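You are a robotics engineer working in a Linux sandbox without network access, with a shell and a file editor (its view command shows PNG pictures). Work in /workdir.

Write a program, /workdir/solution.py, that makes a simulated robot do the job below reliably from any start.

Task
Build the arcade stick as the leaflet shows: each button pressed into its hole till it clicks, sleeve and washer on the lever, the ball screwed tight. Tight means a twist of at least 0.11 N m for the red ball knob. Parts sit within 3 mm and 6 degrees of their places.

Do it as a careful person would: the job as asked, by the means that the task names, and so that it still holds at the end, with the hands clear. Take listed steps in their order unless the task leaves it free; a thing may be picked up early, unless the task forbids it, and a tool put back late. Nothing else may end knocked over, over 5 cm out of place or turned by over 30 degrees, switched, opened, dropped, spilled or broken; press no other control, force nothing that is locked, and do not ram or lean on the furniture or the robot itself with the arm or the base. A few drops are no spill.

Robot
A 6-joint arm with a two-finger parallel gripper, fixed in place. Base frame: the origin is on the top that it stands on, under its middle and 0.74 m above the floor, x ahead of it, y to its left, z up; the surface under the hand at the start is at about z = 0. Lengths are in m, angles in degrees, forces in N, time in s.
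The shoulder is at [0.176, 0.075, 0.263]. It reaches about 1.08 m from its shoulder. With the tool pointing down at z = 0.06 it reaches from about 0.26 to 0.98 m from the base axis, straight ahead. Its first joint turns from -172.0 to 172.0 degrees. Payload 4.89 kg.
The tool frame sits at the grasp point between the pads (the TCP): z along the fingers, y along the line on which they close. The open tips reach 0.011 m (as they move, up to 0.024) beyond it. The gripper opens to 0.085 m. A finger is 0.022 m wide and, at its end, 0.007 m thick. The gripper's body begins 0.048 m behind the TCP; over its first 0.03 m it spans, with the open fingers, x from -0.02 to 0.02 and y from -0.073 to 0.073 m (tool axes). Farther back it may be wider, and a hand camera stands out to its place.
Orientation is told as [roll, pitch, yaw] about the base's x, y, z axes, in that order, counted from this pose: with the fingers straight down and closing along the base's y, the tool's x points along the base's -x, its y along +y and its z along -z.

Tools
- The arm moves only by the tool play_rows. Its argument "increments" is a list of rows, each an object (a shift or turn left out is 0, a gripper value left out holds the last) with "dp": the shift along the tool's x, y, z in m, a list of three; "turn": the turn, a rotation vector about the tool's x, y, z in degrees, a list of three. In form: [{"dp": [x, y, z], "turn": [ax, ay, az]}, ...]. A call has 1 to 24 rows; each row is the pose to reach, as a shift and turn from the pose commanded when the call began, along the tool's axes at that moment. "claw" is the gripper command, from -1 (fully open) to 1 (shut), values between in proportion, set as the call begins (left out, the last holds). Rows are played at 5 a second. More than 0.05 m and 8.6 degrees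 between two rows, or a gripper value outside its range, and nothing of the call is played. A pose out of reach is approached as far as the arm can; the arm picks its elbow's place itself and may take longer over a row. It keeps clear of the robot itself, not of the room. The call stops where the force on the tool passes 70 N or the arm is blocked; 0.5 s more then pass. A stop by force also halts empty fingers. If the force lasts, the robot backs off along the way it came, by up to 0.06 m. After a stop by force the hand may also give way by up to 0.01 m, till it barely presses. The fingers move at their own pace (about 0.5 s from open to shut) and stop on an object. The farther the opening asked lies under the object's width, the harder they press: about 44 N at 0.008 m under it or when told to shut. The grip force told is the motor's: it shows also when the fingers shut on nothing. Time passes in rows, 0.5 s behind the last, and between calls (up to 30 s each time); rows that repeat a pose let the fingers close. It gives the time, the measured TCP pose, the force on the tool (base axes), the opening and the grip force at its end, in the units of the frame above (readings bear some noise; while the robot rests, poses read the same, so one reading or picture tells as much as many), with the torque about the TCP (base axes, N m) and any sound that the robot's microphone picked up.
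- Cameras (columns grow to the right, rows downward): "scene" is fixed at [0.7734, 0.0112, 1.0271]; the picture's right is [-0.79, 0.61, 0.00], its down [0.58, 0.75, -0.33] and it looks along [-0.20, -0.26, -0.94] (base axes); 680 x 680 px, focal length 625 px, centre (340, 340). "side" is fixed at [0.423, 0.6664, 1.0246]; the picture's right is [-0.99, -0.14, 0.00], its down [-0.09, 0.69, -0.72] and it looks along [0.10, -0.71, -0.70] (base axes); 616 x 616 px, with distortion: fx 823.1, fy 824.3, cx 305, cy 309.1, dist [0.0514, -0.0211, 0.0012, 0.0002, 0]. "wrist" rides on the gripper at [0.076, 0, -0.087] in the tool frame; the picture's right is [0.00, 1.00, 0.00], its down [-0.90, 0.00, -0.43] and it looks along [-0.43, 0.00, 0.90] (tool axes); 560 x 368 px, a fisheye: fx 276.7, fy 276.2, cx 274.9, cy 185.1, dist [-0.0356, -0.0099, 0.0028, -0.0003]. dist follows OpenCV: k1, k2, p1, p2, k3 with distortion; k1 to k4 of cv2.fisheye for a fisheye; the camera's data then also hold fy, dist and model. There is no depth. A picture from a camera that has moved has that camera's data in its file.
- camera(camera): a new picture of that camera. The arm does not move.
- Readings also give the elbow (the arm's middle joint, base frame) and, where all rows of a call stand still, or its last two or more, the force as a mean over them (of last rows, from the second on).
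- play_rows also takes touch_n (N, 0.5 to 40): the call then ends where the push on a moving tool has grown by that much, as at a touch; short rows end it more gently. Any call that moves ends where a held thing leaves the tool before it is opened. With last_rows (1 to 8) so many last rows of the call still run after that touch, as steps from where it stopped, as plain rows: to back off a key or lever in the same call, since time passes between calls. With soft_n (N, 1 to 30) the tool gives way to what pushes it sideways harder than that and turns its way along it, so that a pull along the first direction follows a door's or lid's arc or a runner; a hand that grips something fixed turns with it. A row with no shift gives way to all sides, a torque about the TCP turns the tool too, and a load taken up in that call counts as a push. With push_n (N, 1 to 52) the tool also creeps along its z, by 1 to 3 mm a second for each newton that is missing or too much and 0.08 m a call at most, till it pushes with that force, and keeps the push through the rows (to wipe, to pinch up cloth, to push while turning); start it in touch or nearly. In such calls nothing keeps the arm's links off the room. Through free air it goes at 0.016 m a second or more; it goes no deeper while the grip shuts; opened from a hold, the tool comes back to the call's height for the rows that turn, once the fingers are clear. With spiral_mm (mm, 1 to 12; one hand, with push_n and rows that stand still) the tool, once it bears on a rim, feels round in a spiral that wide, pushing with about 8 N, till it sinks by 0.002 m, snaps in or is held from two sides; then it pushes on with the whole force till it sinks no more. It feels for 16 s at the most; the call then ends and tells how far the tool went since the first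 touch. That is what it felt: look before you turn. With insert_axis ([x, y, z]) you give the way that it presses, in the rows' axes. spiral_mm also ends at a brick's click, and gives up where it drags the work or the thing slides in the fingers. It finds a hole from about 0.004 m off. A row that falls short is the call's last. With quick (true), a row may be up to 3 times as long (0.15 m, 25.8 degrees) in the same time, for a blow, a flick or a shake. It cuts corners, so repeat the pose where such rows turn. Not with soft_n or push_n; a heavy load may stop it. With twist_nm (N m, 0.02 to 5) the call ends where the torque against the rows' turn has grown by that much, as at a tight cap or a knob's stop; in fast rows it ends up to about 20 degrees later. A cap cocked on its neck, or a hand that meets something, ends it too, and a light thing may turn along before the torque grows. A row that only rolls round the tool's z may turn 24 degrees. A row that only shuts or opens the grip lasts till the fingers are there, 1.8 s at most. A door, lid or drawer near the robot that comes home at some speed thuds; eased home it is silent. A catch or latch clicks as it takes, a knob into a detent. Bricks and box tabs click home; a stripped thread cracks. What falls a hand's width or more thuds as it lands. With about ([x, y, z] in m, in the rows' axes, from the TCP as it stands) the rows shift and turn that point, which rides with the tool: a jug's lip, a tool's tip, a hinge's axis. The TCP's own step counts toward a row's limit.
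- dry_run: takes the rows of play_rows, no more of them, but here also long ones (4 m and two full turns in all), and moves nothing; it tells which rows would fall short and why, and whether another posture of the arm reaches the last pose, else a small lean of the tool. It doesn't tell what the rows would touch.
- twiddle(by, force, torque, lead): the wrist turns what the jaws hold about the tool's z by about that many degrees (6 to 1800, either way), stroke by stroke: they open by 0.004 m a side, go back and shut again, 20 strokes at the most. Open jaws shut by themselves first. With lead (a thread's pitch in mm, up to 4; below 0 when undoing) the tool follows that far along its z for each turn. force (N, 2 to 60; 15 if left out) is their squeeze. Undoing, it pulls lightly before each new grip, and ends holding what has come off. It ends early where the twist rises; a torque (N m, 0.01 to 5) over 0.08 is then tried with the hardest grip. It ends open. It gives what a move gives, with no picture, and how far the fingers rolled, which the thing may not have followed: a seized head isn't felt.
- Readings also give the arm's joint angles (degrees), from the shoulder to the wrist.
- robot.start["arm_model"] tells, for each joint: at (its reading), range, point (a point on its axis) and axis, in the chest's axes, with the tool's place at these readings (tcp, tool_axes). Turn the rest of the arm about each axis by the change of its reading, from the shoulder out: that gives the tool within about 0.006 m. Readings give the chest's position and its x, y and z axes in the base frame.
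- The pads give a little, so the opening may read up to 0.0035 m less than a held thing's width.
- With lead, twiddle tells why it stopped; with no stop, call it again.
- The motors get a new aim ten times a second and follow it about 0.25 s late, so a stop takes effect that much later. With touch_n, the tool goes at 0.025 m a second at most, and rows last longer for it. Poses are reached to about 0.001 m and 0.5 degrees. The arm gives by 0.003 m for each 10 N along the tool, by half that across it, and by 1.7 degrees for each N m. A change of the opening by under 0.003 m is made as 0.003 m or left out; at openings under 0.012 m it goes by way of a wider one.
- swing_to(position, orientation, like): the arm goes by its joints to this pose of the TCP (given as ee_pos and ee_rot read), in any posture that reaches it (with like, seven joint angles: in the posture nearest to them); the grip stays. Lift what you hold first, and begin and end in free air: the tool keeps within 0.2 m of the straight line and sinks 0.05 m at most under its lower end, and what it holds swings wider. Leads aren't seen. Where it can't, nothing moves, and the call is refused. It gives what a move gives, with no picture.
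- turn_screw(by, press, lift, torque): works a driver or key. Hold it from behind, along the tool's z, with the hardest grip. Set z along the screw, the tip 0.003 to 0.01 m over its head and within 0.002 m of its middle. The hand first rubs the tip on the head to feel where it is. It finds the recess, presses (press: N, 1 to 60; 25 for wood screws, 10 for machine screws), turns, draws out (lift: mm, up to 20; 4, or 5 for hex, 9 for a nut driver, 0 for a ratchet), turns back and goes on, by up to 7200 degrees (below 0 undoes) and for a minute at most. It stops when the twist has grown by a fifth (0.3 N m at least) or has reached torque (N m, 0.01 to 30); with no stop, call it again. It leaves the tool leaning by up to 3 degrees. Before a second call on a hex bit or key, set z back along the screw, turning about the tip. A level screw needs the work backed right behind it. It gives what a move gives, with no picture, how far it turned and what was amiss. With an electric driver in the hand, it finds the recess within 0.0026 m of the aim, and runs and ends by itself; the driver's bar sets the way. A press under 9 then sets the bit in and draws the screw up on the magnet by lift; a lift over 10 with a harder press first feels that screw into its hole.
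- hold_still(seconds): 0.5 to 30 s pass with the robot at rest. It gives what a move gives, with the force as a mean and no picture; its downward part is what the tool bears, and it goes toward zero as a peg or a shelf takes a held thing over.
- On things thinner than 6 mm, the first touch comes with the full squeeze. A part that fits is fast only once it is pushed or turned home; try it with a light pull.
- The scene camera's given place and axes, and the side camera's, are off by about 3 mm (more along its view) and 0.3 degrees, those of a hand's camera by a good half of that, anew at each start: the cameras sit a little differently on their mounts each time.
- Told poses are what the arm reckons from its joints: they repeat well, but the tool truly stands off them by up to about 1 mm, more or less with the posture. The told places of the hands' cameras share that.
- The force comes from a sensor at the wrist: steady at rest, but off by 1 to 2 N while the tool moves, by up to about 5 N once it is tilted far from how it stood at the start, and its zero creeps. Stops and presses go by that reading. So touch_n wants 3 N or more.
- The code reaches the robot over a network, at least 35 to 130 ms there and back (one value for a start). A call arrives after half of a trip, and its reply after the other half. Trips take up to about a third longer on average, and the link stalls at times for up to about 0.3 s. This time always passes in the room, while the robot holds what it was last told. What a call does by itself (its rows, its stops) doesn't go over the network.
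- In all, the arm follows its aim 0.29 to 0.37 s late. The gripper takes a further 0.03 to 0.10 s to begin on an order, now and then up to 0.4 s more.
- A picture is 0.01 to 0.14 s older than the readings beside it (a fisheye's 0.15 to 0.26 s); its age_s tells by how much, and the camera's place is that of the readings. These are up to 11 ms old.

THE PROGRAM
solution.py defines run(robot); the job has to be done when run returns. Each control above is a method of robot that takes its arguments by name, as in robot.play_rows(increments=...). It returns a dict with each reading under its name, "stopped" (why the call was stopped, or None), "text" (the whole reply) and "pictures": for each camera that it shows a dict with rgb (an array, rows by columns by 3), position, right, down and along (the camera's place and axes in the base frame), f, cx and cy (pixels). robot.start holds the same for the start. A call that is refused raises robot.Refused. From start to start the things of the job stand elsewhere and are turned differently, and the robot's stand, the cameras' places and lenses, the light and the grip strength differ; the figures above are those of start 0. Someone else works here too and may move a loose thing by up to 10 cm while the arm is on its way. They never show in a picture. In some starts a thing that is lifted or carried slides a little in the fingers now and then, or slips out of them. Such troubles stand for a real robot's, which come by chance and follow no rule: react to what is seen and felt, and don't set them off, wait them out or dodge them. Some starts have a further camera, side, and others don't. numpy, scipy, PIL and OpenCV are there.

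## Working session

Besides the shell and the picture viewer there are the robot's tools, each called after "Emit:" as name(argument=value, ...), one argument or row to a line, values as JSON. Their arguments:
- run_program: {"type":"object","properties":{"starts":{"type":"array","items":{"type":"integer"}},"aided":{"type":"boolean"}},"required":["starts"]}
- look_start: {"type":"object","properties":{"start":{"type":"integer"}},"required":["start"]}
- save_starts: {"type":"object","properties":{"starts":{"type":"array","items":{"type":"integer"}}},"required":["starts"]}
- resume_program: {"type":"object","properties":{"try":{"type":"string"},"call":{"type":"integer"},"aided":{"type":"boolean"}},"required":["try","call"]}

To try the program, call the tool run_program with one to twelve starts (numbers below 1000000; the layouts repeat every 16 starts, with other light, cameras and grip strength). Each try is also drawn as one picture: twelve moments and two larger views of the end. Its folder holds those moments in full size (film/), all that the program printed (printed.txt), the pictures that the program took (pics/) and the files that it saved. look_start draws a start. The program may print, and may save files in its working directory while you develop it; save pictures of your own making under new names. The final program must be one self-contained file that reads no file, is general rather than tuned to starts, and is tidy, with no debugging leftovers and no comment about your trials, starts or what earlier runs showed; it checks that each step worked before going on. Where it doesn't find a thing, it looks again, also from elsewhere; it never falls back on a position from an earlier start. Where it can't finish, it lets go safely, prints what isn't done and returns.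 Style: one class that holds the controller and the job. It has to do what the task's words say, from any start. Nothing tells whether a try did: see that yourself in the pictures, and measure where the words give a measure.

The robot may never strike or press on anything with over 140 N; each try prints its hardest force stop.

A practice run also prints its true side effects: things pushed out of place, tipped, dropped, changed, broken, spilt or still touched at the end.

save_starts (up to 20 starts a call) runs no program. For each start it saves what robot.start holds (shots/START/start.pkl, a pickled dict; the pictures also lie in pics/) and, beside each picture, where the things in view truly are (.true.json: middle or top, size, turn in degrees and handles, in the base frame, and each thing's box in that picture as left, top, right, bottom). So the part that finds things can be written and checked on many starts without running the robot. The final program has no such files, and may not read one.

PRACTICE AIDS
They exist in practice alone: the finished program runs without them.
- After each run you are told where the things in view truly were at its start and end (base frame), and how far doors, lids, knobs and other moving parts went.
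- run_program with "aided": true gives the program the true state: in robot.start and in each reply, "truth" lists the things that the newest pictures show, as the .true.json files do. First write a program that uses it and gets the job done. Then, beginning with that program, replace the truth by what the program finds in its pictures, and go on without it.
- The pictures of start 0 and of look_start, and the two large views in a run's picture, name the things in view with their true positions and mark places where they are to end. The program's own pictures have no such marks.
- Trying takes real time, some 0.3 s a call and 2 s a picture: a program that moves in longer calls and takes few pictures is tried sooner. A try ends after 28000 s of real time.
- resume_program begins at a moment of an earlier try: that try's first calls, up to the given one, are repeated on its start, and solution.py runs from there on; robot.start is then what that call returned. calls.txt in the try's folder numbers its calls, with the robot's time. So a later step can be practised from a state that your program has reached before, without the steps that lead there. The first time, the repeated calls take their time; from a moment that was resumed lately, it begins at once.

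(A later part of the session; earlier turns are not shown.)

```bash
cd /workdir && cat src/c_motion.py
```

```text
class ArcadeBuilder:
    """The controller and the job. A RuntimeError ends one attempt at a step, not the job."""

    def __init__(self, robot):
        self.robot = robot
        self.sounds = ""
        self.read(robot.start)
        self.aim, self.aim_axes = self.position, self.axes
        self.case = self.board = self.sheet = None
        self.done = 0  # steps of the leaflet
        self.walls, self.loose = [], []
        self.load = None  # the held part, in tool axes
        self.lens_error, self.scene_error = np.zeros(6), np.zeros(3)

    # ------------------------------------------------------------ what is in the way

    def on_case(self, place, height=0.0):
        """The base-frame point at a height over a place on the panel."""
        return self.case.centre + self.case.axes @ place + (CASE_HALF[2] + height) * UP

    def mounted(self):
        return [make_part(name, self.on_case(place, SHAPES[name].seat)) for name, place in STEPS[:self.done]]

    def missing(self, like):
        """The names of the parts not yet mounted that look like a given one."""
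        return [name for name, _ in STEPS[self.done:] if KIN[name] == KIN[like]]

    def held(self):
        return make_part(self.load.name, self.position + self.axes @ self.load.centre, self.axes @ self.load.axis)

    def hold(self, part):
        self.load = make_part(part.name, (part.centre - self.position) @ self.axes, part.axis @ self.axes)

    def fixtures(self):
        """The table, the robot's stand and the large things of the job."""
        solids = [make_solid(-UP, np.eye(3), 3, 3, 1), make_solid(STAND_MIDDLE, np.eye(3), *STAND_HALF),
                  make_solid(POLE, np.eye(3), 0.04, 0.5),
                  make_solid(SHOULDER * [1, 1, 0], np.eye(3), 0.085, 0.34)]
        if self.case:
            level = self.sheet.axes @ turn(X, -SHEET_LEAN)
            foot = make_solid(self.sheet.centre * [1, 1, 0] + level[:, 1] * 0.03, level, 0.213, 0.095, 3 * MM)
            solids += [self.case, self.board, self.sheet, foot,
                       make_solid(self.on_case(LEVER), np.eye(3), 3 * MM, LEVER_HEIGHT)]
            solids += [make_solid(self.board.centre + self.board.axes @ peg, np.eye(3), 6 * MM, 17 * MM)
                       for peg in PEGS]
        return solids

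    def obstacles(self, but=None):
        solids = self.fixtures() + self.walls
        solids += [part_solid(part) for part in self.loose if part is not but and not part.doubtful]
        for part in self.mounted():
            solids += [make_solid(part.centre, np.eye(3), *np.abs(piece).max(axis=0)[::-1])
                       for piece in part.shape.pieces[-2:]]
        return solids

    def floor(self, points):
        """The height of the surface under points: the table, the board or the panel."""
        heights = np.zeros(np.shape(points)[:-1])
        for solid, top in ((self.board, BOARD_TOP), (self.case, PANEL_TOP)):
            local = np.abs((points - solid.centre) @ solid.axes)
            heights = np.where(np.all(local[..., :2] < solid.half[:2], axis=-1), top, heights)
        return heights

    @staticmethod
    def clearances(joints, gap, solids, load=None):
        """For each row of joint angles, how far arm, hand and load stay from each solid.

        The last column tells how far the hand stays from the arm itself.
        """
        balls = hand_balls(gap)
        if load:
            balls = np.vstack([balls, [*load.centre, np.hypot(load.shape.radius, load.shape.half)]])
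        position, axes, links = arm_chain(joints)
        hand = position[:, None] + balls[:, :3] @ axes.transpose(0, 2, 1)
        points = np.concatenate([hand, links[:, 3:]], axis=1)
        radii = np.r_[balls[:, 3], [0.053] * (links.shape[1] - 3)]
        columns = [(solid_distance(solid, points) - radii).min(axis=1) for solid in solids]
        large = balls[:, 3] > 0.012
        spans = np.linalg.norm(hand[:, None, large] - links[:, :14, None], axis=-1)
        columns.append(((spans - balls[large, 3]).min(axis=2) - ([0.075] * 6 + [0.045] * 8)).min(axis=1))
        return np.stack(columns, axis=1)

    def pose_costs(self, positions, axes, gap, solids, room):
        """A cost for each tool pose: infinite if out of reach or with less room, else low if roomy."""
        joints = solve_arm(positions, axes)
        costs = np.full(len(joints), np.inf)
        valid = np.isfinite(joints[:, 0])
        if valid.any():
            spare = self.clearances(joints[valid], gap, solids) - room
            crowding = 30 * np.exp(-np.maximum(spare, 0) / (3 * MM)).sum(axis=1)
            effort = np.abs(joints[valid] - self.joints) @ [0.01, 0.01, 0.01, 0.01, 0.01, 0.012]
            costs[valid] = np.where(spare.min(axis=1) > 0, crowding + effort, np.inf)
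        return costs

    # ------------------------------------------------------------ moving

    def read(self, reply):
        self.position = np.array(reply["ee_pos"], float)
        self.axes = Rotation.from_euler("xyz", reply["ee_rot"], degrees=True).as_matrix() @ DOWN
        self.joints = np.delete(np.array(reply["joint angles"], float), 2)
        self.gap = reply["finger_gap"]
        self.force = np.array(reply.get("mean force", reply["wrist_force"]), float)
        self.moment = np.array(reply["moment"], float)
        self.sounds += str(reply.get("heard", ""))
        return reply

    def rest(self, seconds=0.5):
        self.read(self.robot.hold_still(seconds=seconds))

    def rows(self, poses):
        return [{"dp": (self.aim_axes.T @ (position - self.aim)).tolist(),
                 "turn": Rotation.from_matrix(self.aim_axes.T @ axes).as_rotvec(degrees=True).tolist()}
                for position, axes in poses]

    def play(self, poses, **options):
        """Leads the tool through poses; gives the reason if it was stopped on the way."""
        for first in range(0, len(poses), 20):
            batch = poses[first:first + 20]
            stopped = self.read(self.robot.play_rows(increments=self.rows(batch), **options))["stopped"]
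            if stopped:
                self.aim, self.aim_axes = self.position, self.axes
                return stopped
            self.aim, self.aim_axes = batch[-1]
        return None

    def line(self, position, axes=None, speed=0.1, **options):
        """Moves the tool along a straight line."""
        twist = Rotation.from_matrix(self.aim_axes.T @ (self.aim_axes if axes is None else axes))
        count = int(max(np.linalg.norm(position - self.aim) * 5 / speed,
                        np.degrees(twist.magnitude()) / 6)) + 1
        return self.play([(self.aim + share * (position - self.aim),
                           self.aim_axes @ Rotation.from_rotvec(share * twist.as_rotvec()).as_matrix())
                          for share in np.arange(1, count + 1) / count], **options)

    def settle(self, position, axes, within=0.35 * MM):
        """Nudges the aim in free air till the measured pose is the wanted one."""
        for _ in range(4):
            askew = np.degrees(Rotation.from_matrix(self.axes.T @ axes).magnitude())
            if np.linalg.norm((self.position - position) * [1, 1, 0.5]) < within and askew < 0.7:
                break
            self.aim, self.aim_axes = self.position, self.axes
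            self.line(position, axes, speed=0.05)

    def set_gap(self, gap):
        self.play([(self.aim, self.aim_axes)], claw=float(np.clip(1 - 2 * gap / FULL_GAP, -1, 1)))

    def roll_to(self, angle, step, sink=0.0, **options):
        """Turns the last joint towards an angle, by `step` a row, sinking by `sink` for each full turn."""
        by = np.clip(angle - self.joints[5], -23 * step, 23 * step)
        count = int(abs(by) / step) + 1
        rows = [{"turn": [0, 0, float(part)], "dp": [0, 0, float(sink * part / 360)]}
                for part in by * np.arange(1, count + 1) / count]
        stopped = self.read(self.robot.play_rows(increments=rows, **options))["stopped"]
        self.aim, self.aim_axes = self.position, self.axes
        return stopped

    @staticmethod
    def raised(joints, height):
        """Joint angles with the tool lifted to a height, and drawn in or out if it has to be."""
        (position,), (axes,), _ = arm_chain(joints[None])
        outward = unit((position - SHOULDER) * [1, 1, 0])
        for shift in (0, -0.02, 0.02, -0.05, 0.05, -0.1, 0.1, -0.2):
            lifted = solve_arm(position + max(0, height - position[2]) * UP + shift * outward, axes, 0)
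            if np.isfinite(lifted[0]):
                return lifted
        return joints

    def rise(self, height):
        (position,), (axes,), _ = arm_chain(self.raised(self.joints, height)[None])
        self.line(position, axes)

    def routes(self, goal):
        """Ways to a posture as lists of postures, the short and low ones first."""
        yield [self.joints, goal]
        for height in (0.11, 0.14, 0.17, 0.21, 0.26, 0.33):
            yield [self.joints, self.raised(self.joints, height), self.raised(goal, height), goal]
        for height, share in itertools.product((0.0, 0.15, 0.25), (0.5, 0, 1)):
            middle = self.joints + share * (goal - self.joints)
            middle[1:5] = 5, 105, 110, 90
            yield [self.joints, self.raised(self.joints, height), middle, self.raised(goal, height), goal]

    def clear_route(self, goal, gap):
        """The first route that keeps its distance from all things, or None."""
        unseen_parts = make_solid(-UP, np.eye(3), 3, 3, 1 + BOARD_TOP + 2 * BUTTON.half)
        solids = self.obstacles() + [unseen_parts]
        for route in self.routes(goal):
            path = np.vstack([np.linspace(a, b, int(np.abs(b - a).max() / 1.5) + 2)
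                              for a, b in zip(route, route[1:])])
            room = self.clearances(path, max(self.gap, gap or 0), solids, self.load)
            places = arm_chain(path)[0]
            needed = 0.022
            for end in (0, -1):
                away = np.linalg.norm(places - places[end], axis=1, keepdims=True)
                needed = np.minimum(needed, room[end] - 0.3 * np.abs(room[end]) + 0.15 * away)
            if np.all(room >= needed):
                return route
        return None

    def travel(self, position, axes, gap=None):
        """Takes the tool through free air to a pose, and sets the opening on the way if asked."""
        goal = solve_arm(position, axes, 0)
        route = np.isfinite(goal[0]) and self.clear_route(goal, gap)
        if not route:
            raise RuntimeError("there is no clear way")
        poses = []
        for a, b in zip(route, route[1:]):
            places, frames, _ = arm_chain(np.linspace(a, b, 200))
            turns = Rotation.from_matrix(frames[:-1].transpose(0, 2, 1) @ frames[1:]).magnitude()
            steps = np.linalg.norm(np.diff(places, axis=0), axis=1)
            progress = np.r_[0, np.cumsum(np.maximum(steps / 0.04, np.degrees(turns) / 7))]
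            marks = np.linspace(0, progress[-1], int(progress[-1]) + 2)[1:]
            shares = np.r_[np.interp(marks, progress, np.linspace(0, 1, 200)), 1]
            poses += zip(*arm_chain(a + shares[:, None] * (b - a))[:2])
        self.aim, self.aim_axes = (self.aim + self.position) / 2, self.axes
        stopped = self.play(poses, **({} if gap is None else {"claw": 1 - 2 * gap / FULL_GAP}))
        if stopped or np.linalg.norm(self.position - position) > 6 * MM:
            self.aim, self.aim_axes = self.position, self.axes
            raise RuntimeError(stopped or "the arm fell short")

    def cheapest(self, positions, axes, costs, gap, trouble):
        """The index of the cheapest tool pose to which there is a clear way."""
        for index in np.argsort(costs)[:25]:
            goal = solve_arm(positions[index], axes[index], 0)
            if np.isfinite(costs[index] + goal[0]) and self.clear_route(goal, gap):
                return index
        raise RuntimeError(trouble)

    def face(self, target, distance, elevation=80, others=(), gap=0.06):
        """Brings the hand camera to look at a point, from a side unlike the directions `others`."""
        leans = [np.eye(3)] + [turn(hinge, tilt) for hinge in circle(1, 8) for tilt in (14, 28, 42)]
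        frames = np.array([lean @ yaw @ DOWN for lean in leans for yaw in turn(UP, np.arange(0, 360, 30))])
        axes, squints = np.repeat(frames, 3, axis=0), np.tile([6, 19, 30], len(frames))
        sights = np.einsum("nij,nj->ni", axes, turn(Y, -squints) @ UP)
        positions = target - distance * sights - axes @ LENS
        costs = self.pose_costs(positions, axes, gap, self.obstacles(), 0.014)
        costs += 0.3 * np.abs(90 - angle_between(-sights, UP) - elevation)
        costs += 0.1 * angle_between(axes[..., 2], -UP) + 6 * (squints > 20) * (elevation > 30)
        beams = target - np.linspace(0.02, distance, 16)[:, None, None] * sights
        for solid in self.fixtures()[1:]:
            if solid is not self.board and solid.half.max() > 0.05:
                costs += 1500 * np.maximum(0, 0.022 - solid_distance(solid, beams).min(axis=0))
        for other in others:
            costs += 0.7 * np.maximum(0, 55 - angle_between(sights, other))
        best = self.cheapest(positions, axes, costs, gap, "there is no place to look from")
        self.travel(positions[best], axes[best], gap)
        return sights[best]

    def plan_grasp(self, part):
        """The grasp that comes nearest to taking the part from its top, along its axis."""
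        shape, standing, tip = part.shape, is_upright(part), tip_reach(2 * part.shape.radius)
        sink = max(0, self.floor(part.centre) + 3 * MM - part.centre[2]) if shape is WASHER else 0
        ends = (1, -1) if shape is SLEEVE and not standing else (1,)
        slants = np.arange(-48, 49, 6) if standing else np.arange(-140, 141, 7)
        slanted, grasps = DOWN @ turn(Y, slants), []
        for end, yaw in itertools.product(ends, turn(UP, np.arange(0, 360, 15))):
            top = end * part.axis
            for slant, axes in zip(np.abs(slants), frame_along(top) @ yaw @ slanted):
                tilt = angle_between(axes[:, 2], -UP)
                for depth, aside in PINCHES if tilt < 56 and abs(axes[2, 1]) < 0.45 else ():
                    depth = min(depth, shape.depth)
                    offset = shape.hold * top - axes @ [-aside * np.sign(axes[2, 0].round(3)), 0, tip - depth]
                    lowest = (offset + tip * axes[:, 2]) @ top - 0.011 * abs(axes[:, 0] @ top)
                    can_stand = slant <= 56 and lowest + rest_height(shape, UP) > 2.5 * MM
                    cost = (max(slant, 0 if standing else 38) + 40 * (slant > 3) + 0.1 * tilt
                            + 60 * (slant > 3 and not can_stand) + 60 * abs(axes[2, 1])
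                            + 4000 * (shape.depth - depth) + 500 * aside)
                    grasps.append((part.centre + offset + sink * UP, axes, end, cost))
        positions, axes, ends, costs = map(np.array, zip(*grasps))
        solids, gap = self.obstacles(but=part), 2 * shape.radius + 11 * MM
        for back, opening in ((0, 2 * shape.radius), (0, gap), (0.016, gap), (0.036, gap)):
            left = np.isfinite(costs)
            costs[left] += 0.5 * self.pose_costs(positions[left] - back * axes[left, :, 2], axes[left],
                                                 opening, solids, 0.7 * MM)
        best = self.cheapest(positions - 0.036 * axes[..., 2], axes, costs, gap, "it cannot be grasped there")
        return Record(position=positions[best], axes=axes[best], gap=gap, end=ends[best], sink=sink)

    def plan_release(self, choices, gap, to_screw=False):
        """The best tool pose for the load, out of choices of (its centre, its tilt, a cost)."""
        level = frame_along(DOWN @ self.load.axis)
        hinge = unit(np.cross(UP, level[:, 2]))
        poses = [(centre - axes @ self.load.centre, axes, cost + 0.2 * angle_between(axes[:, 2], -UP))
                 for centre, tilt, cost in choices
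                 for axes in turn(UP, np.arange(0, 360, 15)) @ self.case.axes @ turn(hinge, tilt) @ level.T @ DOWN
                 if angle_between(axes[:, 2], -UP) < 62]
        if not poses:
            raise RuntimeError("it is held the wrong way")
        positions, axes, costs = map(np.array, zip(*poses))
        if to_screw:
            costs += 0.2 * np.nan_to_num(np.abs(solve_arm(positions, axes)[:, 5] + 135))
        for back, opening in ((0, self.gap), (0, gap), (0.036, gap)):
            left = np.isfinite(costs)
            costs[left] += 0.5 * self.pose_costs(positions[left] - back * axes[left, :, 2], axes[left],
                                                 opening, self.obstacles(), 1.2 * MM)
        best = self.cheapest(positions + 0.045 * UP, axes, costs, None, "there is no room for the hand")
        return positions[best], axes[best]
```

```bash
cd /workdir && cat src/d_see.py
```

```text
    # ------------------------------------------------------------ seeing

    def boxes(self):
        return [solid for solid in self.fixtures()[1:] if len(solid.half) == 3]

    def view(self, camera="wrist"):
        """A new picture, in which the robot itself counts as not seen."""
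        picture = self.robot.camera(camera=camera)["pictures"][camera]
        links = arm_chain(self.joints[None])[2][0]
        middles = [SHOULDER, SHOULDER / 2, *links[:13 if camera == "wrist" else None]]
        bodies = [corners(middle - 0.055, middle + 0.055) for middle in middles]
        if camera == "wrist":
            view, hand = make_view(picture, self.lens_error), hand_bodies(self.gap)
        else:
            view, hand = make_view(picture), [corners([-0.06, -0.075, -0.2], [0.1, 0.075, 0.02])]
            view.origin += self.scene_error
        view.boxes = self.boxes()
        return hidden(view, bodies + [self.position + body @ self.axes.T for body in hand])

    def take_stock(self, views, middle, half):
        """Brings the list of loose parts up to date within a rectangle, where the views show it."""
        ranges = [np.arange(-size - 12 * CELL, size + 12 * CELL, CELL) for size in half]
        cells = middle + np.stack(np.meshgrid(*ranges, [0]), axis=-1)[:, :, 0] @ self.board.axes.T
        cells[..., 2] = self.floor(cells)
        points, on_panel, looks = cells + 13 * MM * UP, cells[..., 2] == PANEL_TOP, []
        for view in views:
            view = hidden(view, [np.vstack(piece_points(part)[-2:]) for part in self.mounted()])
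            view.boxes = self.boxes()
            pixels, sights = project(view, points), unit(view.origin - points)
            clear = sample(view.clear, pixels) * in_sight(view, points - 3 * MM * sights / sights[..., 2:])
            sharpness = view.focal[0] * MM / np.linalg.norm(view.origin - points, axis=-1)
            looks.append((view, pixels, ndimage.minimum_filter(clear, 3) * (sharpness * sights[..., 2]) ** 2))
        coverage = sum(weight for _, _, weight in looks)
        seen = np.pad(ndimage.uniform_filter((coverage > 0.1).astype(float), 7)[12:-12, 12:-12] > 0.6, 12)
        seen &= solid_distance(self.boxes()[-1], cells) > 5 * MM
        seen &= np.linalg.norm(cells - self.on_case(LEVER), axis=-1) > 12 * MM
        self.loose = [part for part in self.loose if not
                      seen.flat[np.argmin(np.linalg.norm(cells[..., :2] - part.centre[:2], axis=-1))]]
        for name, shape in SHAPES.items():
            missing = len(self.missing(name))
            if not missing or KIN[name] != name:
                continue
            zones = [(False, ~on_panel), (True, on_panel)] if name == "white" else [(False, 1)]
            colours = sum(weight * zone * sample(colour_map(view, name, panel), pixels)
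                          for view, pixels, weight in looks for panel, zone in zones)
            scores = blob_scores(colours / np.maximum(coverage, 0.05), shape)
            peaks = seen & (scores > 0.2) & (scores == ndimage.maximum_filter(scores, 15))
            doubtful = on_panel & (scores < (0.45 if name in HUES else 2))
            found = [make_part(name, cell + shape.half * UP, UP, score, doubt)
                     for cell, score, doubt in zip(cells[peaks], scores[peaks], doubtful[peaks])]
            found = [part for part in found if all(apart(part, other) > 0.024 for other in self.loose)]
            self.loose += sorted(found, key=lambda part: -part.score)[:missing + 2]

    def recognise(self, views, name, near):
        """The pose in which a part fits the views best near a place."""
        shape, colours, fits = SHAPES[name], colour_map(views[0], name, self.floor(near) == PANEL_TOP), []
        floors = set(self.floor(near + circle(8 * MM, 6)))
        if shape is WASHER:
            floors.add(PEG_SEAT)
        elif PANEL_TOP in floors and shape.seat < 0:
            floors.add(PANEL_TOP + shape.seat - shape.half + MM)
        freedoms = np.diag([3 * MM, 3 * MM, MM] + [0.05 * (shape is not BALL)] * 3)
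        for floor, (rank, tilt) in itertools.product(floors, enumerate(shape.tilts)):
            axes = turn(UP, np.arange(0, 360, 15 if tilt else 360)) @ turn(X, tilt) @ UP
            centre = [*near[:2], floor + rest_height(shape, axes[0])]
            guesses = [slide_match(views[0], make_part(name, centre, axis), colours, 13 * MM) for axis in axes]
            for guess in sorted(guesses, key=lambda part: -part.score)[:4 if rank == 1 else 2]:
                fit = fit_part(views, guess, freedoms, (4, 3, 2))
                if not tilt and shape is not BALL and abs(fit.centre[2] - centre[2]) < 2.5 * MM and is_upright(fit):
                    fit = make_part(name, [*fit.centre[:2], centre[2]], UP, fit.score)
                fit.score -= 0.1 * np.clip(abs(fit.centre[2] - centre[2]) / MM - 2, 0, 1) * (rank == 1)
                fits.append((fit.score - 0.04 * (rank > 0) - 0.08 * (rank > 1), fit))
        return max(fits, key=lambda pair: pair[0])[1]

    def find_surroundings(self, views):
        """Finds the board and the leaflet near the case; gives how clearly the leaflet showed."""
        middle, axes = self.case.centre * [1, 1, 0], self.case.axes
        board = make_solid(middle + axes @ [0, BOARD_BEHIND, BOARD_HALF[2]], axes, *BOARD_HALF)
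        sheet = make_solid(middle + axes @ [0, SHEET_BEHIND, 0.132], axes @ turn(X, SHEET_LEAN), *SHEET_HALF)
        self.board, _ = search_flat(views, board, [rectangle(BOARD_HALF, 3 * MM)], greenness, 0.12, 17)
        self.sheet, score = search_flat(views, sheet, SHEET_DRAWINGS, paleness, 0.12, 17)
        if score < 0.45:
            self.sheet = sheet
        return score

    def find_work(self):
        """Finds the case and what is round it, and calibrates both cameras on the case."""
        polygons = case_polygons(range(len(HOLES)))
        for aside in (35, -35, 0):
            scene = self.view("scene")
            sight = scene.axes[:, 2]
            middle = scene.origin + sight * (PANEL_TOP - CASE_HALF[2] - scene.origin[2]) / sight[2]
            rough, score = search_flat([scene], make_solid(middle, np.eye(3), *CASE_HALF), polygons,
                                       paleness, 0.3, 180)
            self.case = rough
            if score + 0.3 * self.find_surroundings([scene]) > 0.92:
                break
            self.case = None
            self.rise(0.42)
            swing = turn(UP, bearing(middle - SHOULDER) + aside - bearing(self.position - SHOULDER))
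            self.travel(SHOULDER + swing @ (self.position - SHOULDER), swing @ self.axes)
        else:
            raise RuntimeError("the case is not in sight")
        self.walls = [make_solid(self.board.centre + self.board.axes @ (wall + 3 * unit(wall)),
                                 self.board.axes, 3, 3, 3) for wall in WALLS]
        views, sights = [], []
        for _ in range(3):
            sights.append(self.face(self.on_case(0 * X), 0.22, 62, sights))
            views.append(self.view())
        case, score = search_flat(views, rough, polygons, paleness, 0.12, 33)
        if score < 0.6:
            raise RuntimeError("the case is not where it seemed to be")
        self.case, _, error = fit_case(views, case, range(len(HOLES)))
        self.lens_error += error
        if apart(self.case, rough) < 0.025:
            self.scene_error += self.case.centre - rough.centre
            scene.origin += self.case.centre - rough.centre
        self.survey(SURVEYS[0], [scene] + [corrected(view, error) for view in views])

    def survey(self, places, views=()):
        """Looks over the table with the fixed camera, and with the hand's from above some places."""
        views = list(views) or [self.view("scene")]
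        for x, y in places:
            try:
                self.face(self.board.centre + self.board.axes @ [x, y, 0.01], 0.3, 85)
                views.append(self.view())
            except RuntimeError as trouble:
                print(f"One look is left out: {trouble}.")
        if places:
            views.append(self.view("scene"))
            self.find_surroundings(views)
        self.take_stock(views, self.board.centre - 0.05 * self.board.axes[:, 1], (0.62, 0.4))

    def track_case(self, view, place):
        """Measures the case anew in a view of a place on it; gives how far that place has moved."""
        holes, before = range(self.done, len(HOLES)), self.on_case(place)
        parts = [np.vstack(piece_points(part)[-2:]) for part in self.mounted()]
        view = hidden(view, parts + (piece_points(self.held()) if self.load else []))
        fits = [fit_case([view], self.case, holes, place)]
        if fits[0][1] < 0.8:
            moved, _ = search_flat([view, self.view("scene")], self.case, case_polygons(holes), paleness, 0.12, 41)
            fits.append(fit_case([view], moved, holes, place))
        case, score, _ = max(fits, key=lambda fit: fit[1])
        if score < 0.55:
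            raise RuntimeError("the case is not in sight")
        self.case = case
        return np.linalg.norm(self.on_case(place) - before)

    def track_load(self, view):
        """Measures how the load sits between the fingers; says whether it can be mounted like that."""
        part, shifts = self.held(), np.c_[self.axes.T, np.zeros((3, 3))] * MM
        if abs(self.gap - 2 * part.shape.radius) > 4 * MM:
            raise RuntimeError("it has slipped out of the fingers")

        def slide(other):
            return np.linalg.norm(other.centre - part.centre)

        fit = fit_part([view], part, 0.15 * shifts[:2])
        if fit.score < 0.6:
            starts = np.array(list(itertools.product(range(-9, 10, 3), (0,), (-2, 1, 4)))) @ shifts
            slid = max((fit_part([view], displaced(part, start), shifts * [[1], [0.15], [1]], (5, 4, 3, 2))
                        for start in starts), key=lambda other: other.score - 25 * slide(other))
            across = np.linalg.norm(np.cross(slid.centre - part.centre, unit(part.centre - view.origin)))
            if slid.score > (1.25 if across > 1.5 * MM else 2.3) * fit.score + 0.06:
                fit = slid
        self.hold(fit)
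        return fit.score > 0.1 and (slide(fit) < 2 * MM or part.shape is WASHER)

    def inspect(self, guess):
        """Looks closely at a sighting from two sides; gives the part that is there, if any."""
        sights = [self.face(guess.centre, 0.19)]
        views = [self.view()]
        self.loose = [part for part in self.loose if part is not guess]
        self.take_stock(views, guess.centre, (0.12, 0.12))
        near = [part for part in self.loose if part.name == KIN[guess.name] and apart(part, guess) < 0.024]
        if not near and guess.name in HUES:
            return None
        guess = min(near or [guess], key=lambda part: apart(part, guess))
        sights.append(self.face(guess.centre, 0.17, 52, sights))
        views.append(self.view())
        self.loose = [part for part in self.loose if part is not guess]
        part = max((self.recognise(views, name, guess.centre) for name in set(self.missing(guess.name))),
                   key=lambda fit: fit.score)
        if part.score < 0.45:
            return None
        part.sights, part.views = sights, views
        self.loose.append(part)
        return part

    def find_flat(self, ball):
        """Looks round the ball for its flat, where the thread is; says whether it is sure."""
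        for _ in range(5):
            ball.sights.append(self.face(ball.centre, 0.16, 18, ball.sights))
            ball.views.append(self.view())
            fit = fit_part(ball.views, ball, np.eye(6)[:3] * 2 * MM)
            if fit.score < 0.55:
                raise RuntimeError("it has moved")
            ball.centre = fit.centre
            axis, clearness = ball_axis(ball.views, ball)
            low = ball.centre[2] - self.floor(ball.centre) < BALL.radius - 1.2 * MM
            if len(ball.views) >= 4 and (clearness > 10 or clearness < 3 and low):
                break
        ball.axis = axis if clearness > 5 else UP
        return clearness > 5 or low

    def locate(self, name):
        """Finds a loose part; looks again, and from elsewhere, if it is not where it was seen."""
        for places in (None, [], *SURVEYS):
            if places is not None:
                self.survey(places)
            tried = []
            for _ in range(5):
                guesses = [part for part in self.loose if KIN[part.name] == KIN[name]
                           and all(apart(part, other) > 0.015 for other in tried)]
                if not guesses:
                    break
                tried.append(max(guesses, key=lambda part: part.score - apart(part, self.case)
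                                 - 0.3 * part.doubtful - (part.name not in (name, KIN[name]))))
                try:
                    part = self.inspect(tried[-1])
                except RuntimeError as trouble:
                    print(f"One look is left out: {trouble}.")
                    continue
                if part and part.name == name:
                    return part
        raise RuntimeError("it is nowhere in sight")

    def sight_in_place(self, name, place):
        """Looks for a part at its place; gives it and its height over its seat, or None twice."""
        shape, sights, views = SHAPES[name], [], []
        for _ in range(2):
            sights.append(self.face(self.on_case(place, shape.seat + 0.01), 0.17, 52, sights))
            views.append(self.view())
        self.track_case(views[-1], place)
        seat = self.on_case(place, shape.seat)
        fit = max((fit_part(views, make_part(name, seat + height * UP), np.eye(6)[:3] * 2 * MM, (4, 3, 2))
                   for height in np.arange(0, shape.entry - shape.seat, 2.8 * MM)), key=lambda part: part.score)
        offset, colour = fit.centre - seat, np.mean([colour_share(view, fit) for view in views])
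        print("      in place", fit.score, colour, offset)
        if fit.score > 0.24 and colour > 0.3 and np.linalg.norm(offset[:2]) < 3 * MM + 0.15 * offset[2]:
            return fit, offset[2]
        return None, None
```

```bash
cd /workdir && cat src/e_job.py
```

```text
    # ------------------------------------------------------------ handling the parts

    def pick(self, part):
        """Takes a located part and lifts it clear; says whether it sits as it was grasped."""
        try:
            grasp = self.plan_grasp(part)
        except RuntimeError:
            self.loose = [other for other in self.loose if other.score > 0.35]
            grasp = self.plan_grasp(part)
        back = -grasp.axes[:, 2]
        self.travel(grasp.position + 0.036 * back, grasp.axes, grasp.gap)
        seen = fit_part([self.view()], part, np.eye(6)[:2] * 2 * MM, (4, 3, 2))
        if seen.score < 0.35:
            raise RuntimeError("it has moved")
        position = grasp.position + seen.centre - part.centre
        self.line(position + 0.022 * back, speed=0.05)
        self.settle(position + 0.022 * back, grasp.axes, 0.6 * MM)
        self.line(self.aim - 0.022 * back, speed=0.02, touch_n=6)
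        if (self.position - position) @ back > 3 * MM:
            raise RuntimeError("the fingers met something")
        if grasp.sink:
            self.set_gap(2 * part.shape.radius + 4 * MM)
            self.line(self.aim - (grasp.sink + MM) * UP, speed=0.002, touch_n=3)
        self.set_gap(2 * part.shape.radius - 6 * MM)
        if abs(self.gap - 2 * part.shape.radius) > 2.5 * MM:
            self.set_gap(grasp.gap)
            raise RuntimeError("the fingers did not get it")
        seen.centre -= grasp.axes[:, 1] * ((seen.centre - self.position) @ grasp.axes[:, 1])
        self.hold(make_part(part.name, seen.centre, grasp.end * part.axis))
        self.loose = [other for other in self.loose if other is not part]
        lifted = [self.aim + share * 0.015 * UP for share in (0.2, 0.5, 1)]
        lifted += [lifted[-1] + share * 0.026 * back for share in (0.5, 1, 1)]
        stopped = self.play([(point, self.aim_axes) for point in lifted])
        if stopped:
            raise RuntimeError(stopped)
        return self.track_load(self.view())

    def let_go(self, gap):
        self.set_gap(gap)
        self.load = None
        self.line(self.aim - 0.03 * self.aim_axes[:, 2], speed=0.06)

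    def free_spots(self):
        """Level, roomy places on the board and before it, with a cost each."""
        grid = itertools.product(np.arange(-0.3, 0.301, 0.015), np.arange(-0.255, 0.121, 0.015), [0])
        spots = self.board.centre + np.array(list(grid)) @ self.board.axes.T
        spots[:, 2] = self.floor(spots)
        level = np.ptp(self.floor(spots[:, None] + circle(0.035, 8)), axis=1) == 0
        reach = np.linalg.norm((spots - SHOULDER)[:, :2], axis=1)
        costs = 600 * np.maximum(0, np.abs(reach - 0.58) - 0.16) + 40 * np.linalg.norm(spots - self.position, axis=1)
        for solid in self.obstacles()[1:]:
            if solid is not self.board:
                room = solid_distance(solid, spots + 0.015 * UP)
                level &= room > 0.03
                costs += 900 * np.maximum(0, (0.11 if solid.half.max() > 0.05 else 0.07) - room)
        chosen = []
        for index in np.argsort(costs):
            if level[index] and all(np.linalg.norm(spots[index] - spot) > 0.045 for spot, _ in chosen):
                chosen.append((spots[index], costs[index]))
        return chosen[:8]

    def set_down(self):
        """Puts the load on a free spot, as upright as the grasp allows."""
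        shape, gap = self.load.shape, self.gap + 10 * MM
        ways = [(tilt, 0, 4 * tilt) for tilt in ((0, 12, 45, 85, 125) if shape is BALL else shape.tilts[:2])]
        ways += [(0, 2 * MM, 200), (angle_between(self.load.axis, -UP), 8 * MM, 2000)]

        def plan(spots):
            return self.plan_release([(spot + (rest_height(shape, turn(X, tilt) @ UP) + above) * UP, tilt, cost + extra)
                                      for spot, cost in spots for tilt, above, extra in ways], gap)

        for _ in range(3):
            position, axes = plan(self.free_spots())
            self.travel(position + 0.04 * UP, axes)
            view, spot = self.view(), np.r_[self.held().centre[:2], self.floor(self.held().centre)]
            if not self.track_load(view):
                position, axes = plan([(spot, 0)])
            self.take_stock([hidden(view, piece_points(self.held()))], spot, (0.07, 0.07))
            if all(apart(part, self.held()) > 0.045 for part in self.loose):
                break
        self.travel(position + 0.025 * UP, axes)
        if not self.line(position + 6 * MM * UP, speed=0.025, touch_n=6):
            self.line(position - 6 * MM * UP, speed=0.005, touch_n=3)
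        self.loose.append(self.held())
        self.loose[-1].score = 2.0
        self.let_go(gap)

    def bring(self, name, place):
        """Brings a part to its place, setting it down for a better grasp as often as needed."""
        for handling in range(7):
            part = self.locate(name)
            sure = part.shape is not BALL or self.find_flat(part) or handling > 0
            ready = sure and (is_upright(part) or part.shape is WASHER)
            if self.pick(part) and ready and angle_between(self.load.axis, -UP) < 10 and self.insert(place):
                return
            self.set_down()
        raise RuntimeError("it does not go in")

    def insert(self, place):
        """Leads the load into its hole or onto the lever, as deep as it goes; says whether it went in."""
        shape, gap = self.load.shape, self.gap + 5 * MM
        deepest = shape.entry - 5 * MM if shape is BALL else shape.seat + 1.5 * MM
        heights = np.arange(deepest, shape.entry - 4.9 * MM, 1.5 * MM)

        def plan():
            position, axes = self.plan_release([(self.on_case(place, height), 0, 3000 * height)
                                                for height in heights], gap, shape is BALL)
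            depth = PANEL_TOP + shape.entry - (position + axes @ self.load.centre)[2]
            return position + depth * UP, axes, depth

        for aside in np.array([0, 0, 1.3, -1.3, 2.6, -2.6]) * MM:
            entry, axes, depth = plan()
            self.travel(entry + 0.03 * UP, axes)
            view = self.view()
            if not self.track_load(view):
                return False
            self.track_case(view, place)
            entry, axes, depth = plan()
            if np.hypot(*(entry - self.position)[:2]) > 6 * MM or angle_between(axes[:, 0], self.axes[:, 0]) > 20:
                continue
            entry += aside * axes[:, 0]
            if not self.line(entry + 5 * MM * UP, axes, speed=0.025, touch_n=8):
                self.settle(entry + 5 * MM * UP, axes)
                start, unloaded = self.aim - 5 * MM * UP, self.force[2]
                if not self.line(start - 4 * MM * UP, speed=0.008, touch_n=4):
                    self.line(start - depth * UP, speed=0.012, touch_n=5)
                sunk = entry[2] - self.position[2]
                if sunk > -0.5 * MM and self.start_thread(unloaded) if shape is BALL else sunk > 2.5 * MM:
                    return True
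            self.line(entry + 0.014 * UP, speed=0.04)
        return False

    def start_thread(self, unloaded):
        """Gives the ball its first turn on the lever; says whether it then withstands a light pull."""
        pivot, sweep = self.held().centre, min(JOINT_HIGH[5] - 12 - self.joints[5], 300)
        self.play([(pivot + turn(UP, -angle) @ (self.aim - pivot) - (0.5 * MM + THREAD_PITCH * angle / 360) * UP,
                    turn(UP, -angle) @ self.aim_axes) for angle in np.arange(0, sweep, 8)], twist_nm=0.3)
        seated = self.position
        self.line(seated + 2.5 * MM * UP, speed=0.005)
        self.rest()
        pull = unloaded - self.force[2]
        print("      pull", pull, sweep, self.position - seated)
        self.line(seated, speed=0.005)
        return pull > 2.5

    # ------------------------------------------------------------ the job

    def straight(self):
        """The tool's axes, turned so that it points straight down."""
        return frame_along(-self.axes[:, 2]).T @ self.axes

    def press_button(self, name, place):
        """Presses on the button in its hole with shut fingers, harder and harder till it clicks."""
        axes, top = self.straight(), self.on_case(place, SHAPES[name].seat + SHAPES[name].half + tip_reach(0))
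        self.travel(top + 0.018 * UP, axes)
        self.set_gap(0)
        self.line(top + 4 * MM * UP, speed=0.025, touch_n=8)
        unloaded = self.force[2]
        for depth in np.arange(1, 24, 2.5) * MM:
            stopped = self.line(top - depth * UP, speed=0.008)
            if stopped or "snap" in self.sounds or self.force[2] - unloaded > HARDEST_PRESS - 6:
                break
        proud = self.position[2] - top[2]
        self.line(top + 0.02 * UP, speed=0.05)
        if "snap" not in self.sounds or proud > 2 * MM:
            raise RuntimeError("it did not click")

    def twist(self):
        self.rest()
        return self.moment[2]

    def screw_ball(self, height):
        """Screws the ball down, stroke by stroke, from a height over its seat till it is tight."""
        wide, narrow, last = 2 * BALL.radius + 11 * MM, 2 * BALL.radius - 7 * MM, JOINT_HIGH[5] - 12

        def grip_point():
            return self.on_case(LEVER, BALL.seat + max(height, 0) + tip_reach(2 * BALL.radius) - BALL.depth)

        if not self.load:
            self.travel(grip_point() + 0.04 * UP, self.straight(), wide)
            self.line(grip_point(), speed=0.025, touch_n=6)
        self.load = None
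        for _ in range(THREAD_TURNS + 6):
            self.set_gap(wide)
            self.roll_to(-last, 22)
            self.settle(grip_point(), self.straight())
            unloaded = self.twist()
            self.set_gap(narrow)
            if abs(self.gap - 2 * BALL.radius) > 3 * MM:
                raise RuntimeError("it is not on the lever")
            stopped = None
            while not stopped and self.joints[5] < last - 5:
                before = self.joints[5]
                stopped = self.roll_to(last, 18 if height > 1.2 * THREAD_PITCH else 6, THREAD_PITCH, twist_nm=0.15)
                height -= THREAD_PITCH * (self.joints[5] - before) / 360
            for nudge in range(9 if stopped else 0):
                if self.twist() - unloaded > TIGHT:
                    self.let_go(wide)
                    return
                if nudge == 4:
                    self.set_gap(0)
                self.roll_to(min(self.joints[5] + 3, last + 10), 2)
        self.let_go(wide)
        raise RuntimeError("it does not get tight")

    def mount(self, name, place, again):
        """One attempt at one step. A later attempt first looks at how far the last one got."""
        shape = SHAPES[name]
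        part, height = self.sight_in_place(name, place) if again else (None, None)
        if part and name in BORES and height > 2 * MM and not (self.pick(part) and self.insert(place)):
            raise RuntimeError("it does not go down the lever")
        if not part:
            self.sounds, height = "", (THREAD_TURNS - 1) * THREAD_PITCH
            self.bring(name, place)
        if shape is BALL:
            self.screw_ball(height)
        elif self.load:
            self.let_go(self.gap + 5 * MM)
        if shape.seat < 0:
            self.press_button(name, place)
            return
        part, height = self.sight_in_place(name, place)
        if not part or height > 2 * MM:
            raise RuntimeError("it is not home")

    def recover(self):
        """Backs away after a failed attempt; puts down what the hand holds, or looks where it fell."""
        self.rest()
        self.aim, self.aim_axes = self.position, self.axes
        if self.position[2] < 0.16:
            away = self.aim - 0.03 * self.axes[:, 2] + 0.01 * UP
            if self.line(away, speed=0.025, touch_n=7) and self.load:
                self.let_go(self.gap + 10 * MM)
        if self.load and self.gap > 2 * self.load.shape.radius - 4 * MM:
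            self.set_down()
        elif self.load:
            self.load = None
            self.survey([((self.position - self.board.centre) @ self.board.axes)[:2]])

    def retire(self):
        """Leaves the hand empty and clear of the work."""
        try:
            self.recover()
        except RuntimeError:
            if self.load:
                self.line(self.aim * [1, 1, 0], speed=0.008, touch_n=4)
                self.let_go(self.gap + 10 * MM)
        self.rise(0.25)

    def persist(self, task, action, attempts):
        """Tries an action till it works; says whether it did."""
        for attempt in range(attempts):
            try:
                if attempt:
                    self.recover()
                action(attempt > 0)
                return True
            except (RuntimeError, self.robot.Refused) as trouble:
                print(f"{task}: {trouble}.")
        return False

    def build(self):
        if self.persist("Finding the kit", lambda again: self.find_work(), 3):
            for name, place in STEPS[self.done:]:
                if not self.persist(f"Step {self.done + 1} ({name})", lambda again: self.mount(name, place, again), 7):
                    break
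                self.done += 1
        self.persist("Letting go", lambda again: self.retire(), 2)
        left = [name for name, _ in STEPS[self.done:]]
        print("Not done: " + ", ".join(left) + "." if left else "The arcade stick is built.")


def run(robot):
    ArcadeBuilder(robot).build()
```

```bash
cd /workdir && cat dev/ed.py dev/lib.py dev/hooks.py dev/proxy.py dev/scen_drop.py dev/tr.sh; ls runs | tail -30; ls dev
```

```text
import re
def sub(f,a,b,n=1):
    f='/workdir/src/'+f; s=open(f).read(); assert s.count(a)>=1,(f,a); assert n!=1 or s.count(a)==1,(f,a,s.count(a)); open(f,'w').write(s.replace(a,b))
def func(f,name,new):
    f='/workdir/src/'+f; s=open(f).read()
    m=re.search(r'^( *)def '+name+r'\(.*\n(?:\1 .*\n?|\n(?=\1 ))*',s,re.M); assert m,name
    open(f,'w').write(s[:m.start()]+new.lstrip('\n').rstrip()+'\n'+s[m.end():])
from data import *
import json,time,sys
for f in ('../src/a_head.py','../src/b_vision.py','world.py'): exec(compile(open(f).read(),f,'exec'))
np.set_printoptions(suppress=True,linewidth=200)
def yaw(A): return np.degrees(np.arctan2(A[1,0],A[0,0]))
def start(n):
    d=pickle.load(open(f'../shots/{n}/start.pkl','rb')); th={}
    for c in d['pictures']:
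        for t in json.load(open(f'../shots/{n}/pics/000_{c}.true.json'))['things']: th[(t['name'],tuple(t['centre']))]=t
    d['truth']=list(th.values()); return d
def pose(a): return np.array(a['ee_pos']),Rotation.from_euler('xyz',a['ee_rot'],degrees=True).as_matrix()@DOWN
def wview(s,err=np.zeros(6)):
    p,R=pose(s['reply']); return hidden(make_view(s['pic'],err),[p+b@R.T for b in hand_bodies(s['reply']['finger_gap'])])
def sview(d):
    p,R=pose(d); L=arm_chain(np.delete(d['joint angles'],2)[None])[2][0]
    cube=corners([-.05]*3,[.05]*3)
    return hidden(make_view(d['pictures']['scene']),[l+cube for l in L]+[p+corners([-.06,-.075,-.2],[.1,.075,.02])@R.T])
def diff(a,b): return np.r_[((a.centre-b.centre)@b.axes*1e3)[:2],(yaw(a.axes)-yaw(b.axes)+180)%360-180].round(1)
errs=pickle.load(open('../tmp/errs.pkl','rb'))
def cropgrid(v,p,half,n):
    z=unit(p-v.origin); x=unit(np.cross(v.axes[:,1],z)); y=np.cross(z,x); a=np.linspace(-half,half,n)
    return p+a[None,:,None]*x+a[:,None,None]*y,x,y,z
def crop(v,p,half=.03,n=72,parts=(),img=None):
    g,x,y,z=cropgrid(v,p,half,n); im=sample(v.rgb if img is None else img,project(v,g)).copy()
    for q in parts:
        P=outline(v,q)[0]-v.origin; P=P/(P@z)[:,None]*np.linalg.norm(p-v.origin)
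        for a,b in zip(P@x,P@y):
            i,j=int(round((b/half+1)/2*(n-1))),int(round((a/half+1)/2*(n-1)))
            if 0<=i<n and 0<=j<n: im[i,j]=(255,255,255) if q.name not in('white','sleeve') else (255,0,0)
    return im
exec(compile(open('../src/c_motion.py').read()+open('../src/d_see.py').read()+open('../src/e_job.py').read(),'cd','exec'))
def builder(n):
    d=start(n); s=ArcadeBuilder(Record(start=d)); w=Record(); true_world(w,d['truth']); s.case,s.board=w.case,w.board; v=sview(d)
    c,q=search_flat([v],w.case,case_polygons(range(10)),paleness,.03,0); v.origin+=w.case.centre-c.centre
    l=make_solid([*(s.case.centre+s.case.axes@[0,.306,0])[:2],.132],s.case.axes@turn(X,61),*SHEET_HALF)
    s.sheet,ql=search_flat([v],l,SHEET_DRAWINGS,paleness,.05,9)
    return s,w,v
def report(s,w):
    o=[]; used=set()
    for p in w.loose:
        m=[q for q in s.loose if q.name==KIN.get(p.name,p.name) and apart(p,q)<.016]
        if m: used.add(id(m[0])); o.append('%s%.0f/%.2f'%(p.name[:2],apart(p,m[0])*1e3,m[0].score)) if (p.name in('sleeve','white','washer') or m[0].score<.25 or apart(p,m[0])>.007) else 0
        else: o.append('MISS-'+p.name)
    return ' '.join(o+['FALSE-%s%.2f%s'%(q.name,q.score,((q.centre-s.case.centre)@s.case.axes)[:2].round(2)) for q in s.loose if id(q) not in used])
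def anyview(pic,reply,cam,err=np.zeros(6)):
    s=ArcadeBuilder(Record(start=reply,camera=lambda camera:{'pictures':{camera:pic}})); s.lens_error=err; return s.view(cam)
def wview(s,err=np.zeros(6)): return anyview(s['pic'],s['reply'],'wrist',err)
def sview(d): return anyview(d['pictures']['scene'],d,'scene')
def heavy(x):
    if isinstance(x,list): return [heavy(y) for y in x]
    if isinstance(x,Record) and hasattr(x,'name'): x.shape=SHAPES[x.name]
    return x
def events(run,*names):
    """yields (builder with logged state, args, call no, pictures before, pictures after); a picture is (reply_pose, reply_cam, camera)"""
    C=calls('../runs/'+run); P=[]; E=[]
    for n,k,a in C:
        if 'ee_pos' in a: last=a
        if n=='camera': P.append((last,a,k['camera']))
        if n=='note' and k['enter'] in names: E.append((k,len(P)))
    for k,i in E:
        s=ArcadeBuilder(Record(start=C[0][2]))
        for key,v in k['state'].items(): setattr(s,key,heavy(v))
        s.event=k['enter']
        yield s,heavy(k['args']),k['n'],P[:i],P[i:]
def pview(s,p):
    v=anyview(p[1]['pictures'][p[2]],p[0],p[2],s.lens_error); v.boxes=s.boxes()
    if p[2]=='scene': v.origin+=s.scene_error
    return v
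def tpart(p,name,near):
    T=[t for t in p[1].get('truth',[]) if short(t['name'])==name]
    return min(T,key=lambda t:np.linalg.norm(t['centre']-near)) if T else None
def label(im,t): im=np.ascontiguousarray(im); cv2.putText(im,t,(2,11),0,.4,(255,255,0),1); return im

# ---- development logging
import traceback,sys
np.set_printoptions(suppress=True,linewidth=200,precision=4)
def _brief(x):
    if isinstance(x,Record) and hasattr(x,'shape'): return f"<{x.name} {(x.centre*1e3).round(1)} t{angle_between(x.axis,UP):.0f} s{x.score:.2f}>"
    if isinstance(x,Record): return '.'
    if isinstance(x,(float,np.floating)): return f'{x:.4f}'
    if isinstance(x,(list,tuple)): return '['+','.join(_brief(y) for y in x[:14])+']'
    return str(x)[:60]
def _wrap(name,extra=None):
    f=getattr(ArcadeBuilder,name)
    def g(s,*a,**k):
        n=s.robot.n
        s.robot.note(enter=name,n=n,args=[_light(x) for x in a],state=_state(s))
        try: r=f(s,*a,**k)
        except Exception as e:
            print(f'  #{n}-{s.robot.n} {name}({",".join(map(_brief,a))}) !! {e}'); raise
        print(f'  #{n}-{s.robot.n} {name}({",".join(map(_brief,a[:1]))}) -> {_brief(r)} {extra(s) if extra else ""}')
        return r
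    setattr(ArcadeBuilder,name,g)
def _light(x):
    if isinstance(x,Record): return None if hasattr(x,'rgb') else Record(**{k:v for k,v in vars(x).items() if k not in('views','shape')})
    if isinstance(x,list): return [_light(y) for y in x]
    return None if callable(x) else x
def _state(s): return {k:_light(v) for k,v in vars(s).items() if k!='robot'}
def _load(s): return f'load {(s.load.centre*1e3).round(1)} {np.degrees(np.arctan2(s.load.axis[0],-s.load.axis[2])):.0f} gap {s.gap}' if s.load else ''
for _n,_e in dict(find_work=lambda s:(s.lens_error*1e3).round(1),survey=lambda s:_brief(s.loose),inspect=None,find_flat=None,pick=_load,track_load=_load,track_case=None,set_down=None,
    insert=lambda s:(_brief(s.held()) if s.load else '',s.force),press_button=None,screw_ball=None,sight_in_place=None,twist=None,recover=None,mount=lambda s:f'==== t={s.robot.t:.0f}').items():
    if hasattr(ArcadeBuilder,_n): _wrap(_n,_e)
def run(robot):
    p=Proxy(robot); s=ArcadeBuilder(p); t0=time.time(); OUT=sys.stdout; sys.stdout=open('trace.txt','w',buffering=1)
    if RESUME:
        def heavy(x):
            if isinstance(x,list): return [heavy(y) for y in x]
            if isinstance(x,Record) and hasattr(x,'name'): x.shape=SHAPES[x.name]
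            return x
        st=pickle.loads(bytes.fromhex(RESUME))
        for k in st:
            if k not in('position','axes','joints','gap'): setattr(s,k,heavy(st[k]))
        ArcadeBuilder.find_work=lambda s:None
    try: s.build()
    except Exception: traceback.print_exc(file=__import__('sys').stdout)
    sys.stdout=OUT; print(*[l.strip() for l in open('trace.txt') if l[0]!=' '][-12:],sep='\n'); print(f'done {s.done} calls {p.n} robot {p.t:.0f}s real {time.time()-t0:.0f}s cpu {time.process_time():.0f}s')
import pickle, time
class Proxy:
    """Development only: logs every call."""
    def __init__(s,robot):
        s.r=robot; s.start=robot.start; s.Refused=robot.Refused; s.f=open('log.pkl','wb'); s.n=0; s.t=0; s.put('start',{},robot.start)
    def put(s,name,k,a):
        b=dict(a); b['pictures']={c:{**p,'rgb':None} for c,p in a.get('pictures',{}).items()}
        pickle.dump((name,k,b),s.f); s.f.flush()
    def note(s,**k): pickle.dump(('note',k,{}),s.f); s.f.flush()
    def __getattr__(s,name):
        def f(**k):
            a=getattr(s.r,name)(**k); s.n+=1; s.t=a.get('time_s',s.t); s.put(name,k,a); return a
        return f

# ---- scenario: lever parts first, each let fall on the way
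STEPS[:]=STEPS[10:]+STEPS[:10]
_insert=ArcadeBuilder.insert; _mount=ArcadeBuilder.mount; _left={'sleeve':2,'washer':1,'ball':2}
def insert(s,place):
    if not hasattr(s,'rng'): s.rng=np.random.default_rng(int(abs(s.robot.start['ee_pos'][0])*1e4))
    if _left[s.load.name]<=0: return _insert(s,place)
    _left[s.load.name]-=1
    for _ in range(200):
        u=s.rng.uniform(0,1); p=s.position*(1-u)+u*s.on_case(place)+s.rng.normal(0,.035,3); q=(p-s.case.centre)@s.case.axes
        if -.05<q[0]<.16 and abs(q[1])<.11: continue
        if s.load.name=='ball' and s.floor(p)>.02: continue
        p[2]=s.floor(p)+s.rng.uniform(.05,.065); R=turn(unit(s.rng.normal(size=3)*[1,1,0]),s.rng.uniform(25,50) if s.load.name!='washer' else 10)@s.axes
        if np.isfinite(s.pose_costs(p[None],R[None],.05,s.obstacles(),.012)[0]): break
    s.travel(p,R); g=s.gap; s.set_gap(g+.012); s.set_gap(g-.006)
    raise RuntimeError('(test) let fall')
def mount(s,name,place,again):
    if s.done>=3: raise ValueError('scenario over')
    return _mount(s,name,place,again)
ArcadeBuilder.insert=insert; ArcadeBuilder.mount=mount
#!/bin/bash
grep -v "track_load\|track_case\|twist\|recover() ->\|^Step\|mount(.*!!" /workdir/runs/$1/trace.txt | sed 's/  */ /g; s/survey(\[\[[^>]*\]\])/survey(..)/' | cut -c1-${2:-150}
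002_start1
004_start0
005_start8
006_start0
007_start0
008_start0
009_start0
010_start15
010_start2
010_start4
010_start7
010_start8
010_start9
011_start0
011_start1
011_start5
012_start13
012_start15
012_start2
012_start3
012_start4
012_start7
012_start8
012_start9
013_start13
013_start21
013_start4
013_start7
013_start8
013_start9
ba.py
base.py
cam.py
data.py
e1.py
e2.py
e3.py
e4.py
e5.py
ed.py
fake.py
hooks.py
lib.py
mont.py
ov.py
ov2.py
proxy.py
scen_drop.py
t1.py
t10.py
t11.py
t12.py
t13.py
t14.py
t15.py
t16.py
t17.py
t18.py
t19.py
t2.py
t20.py
t21.py
t22.py
t23.py
t24.py
t25.py
t26.py
t27.py
t28.py
t29.py
t3.py
t30.py
t4.py
t5.py
t6.py
t7.py
t8.py
t9.py
tr.sh
v1.py
world.py
```

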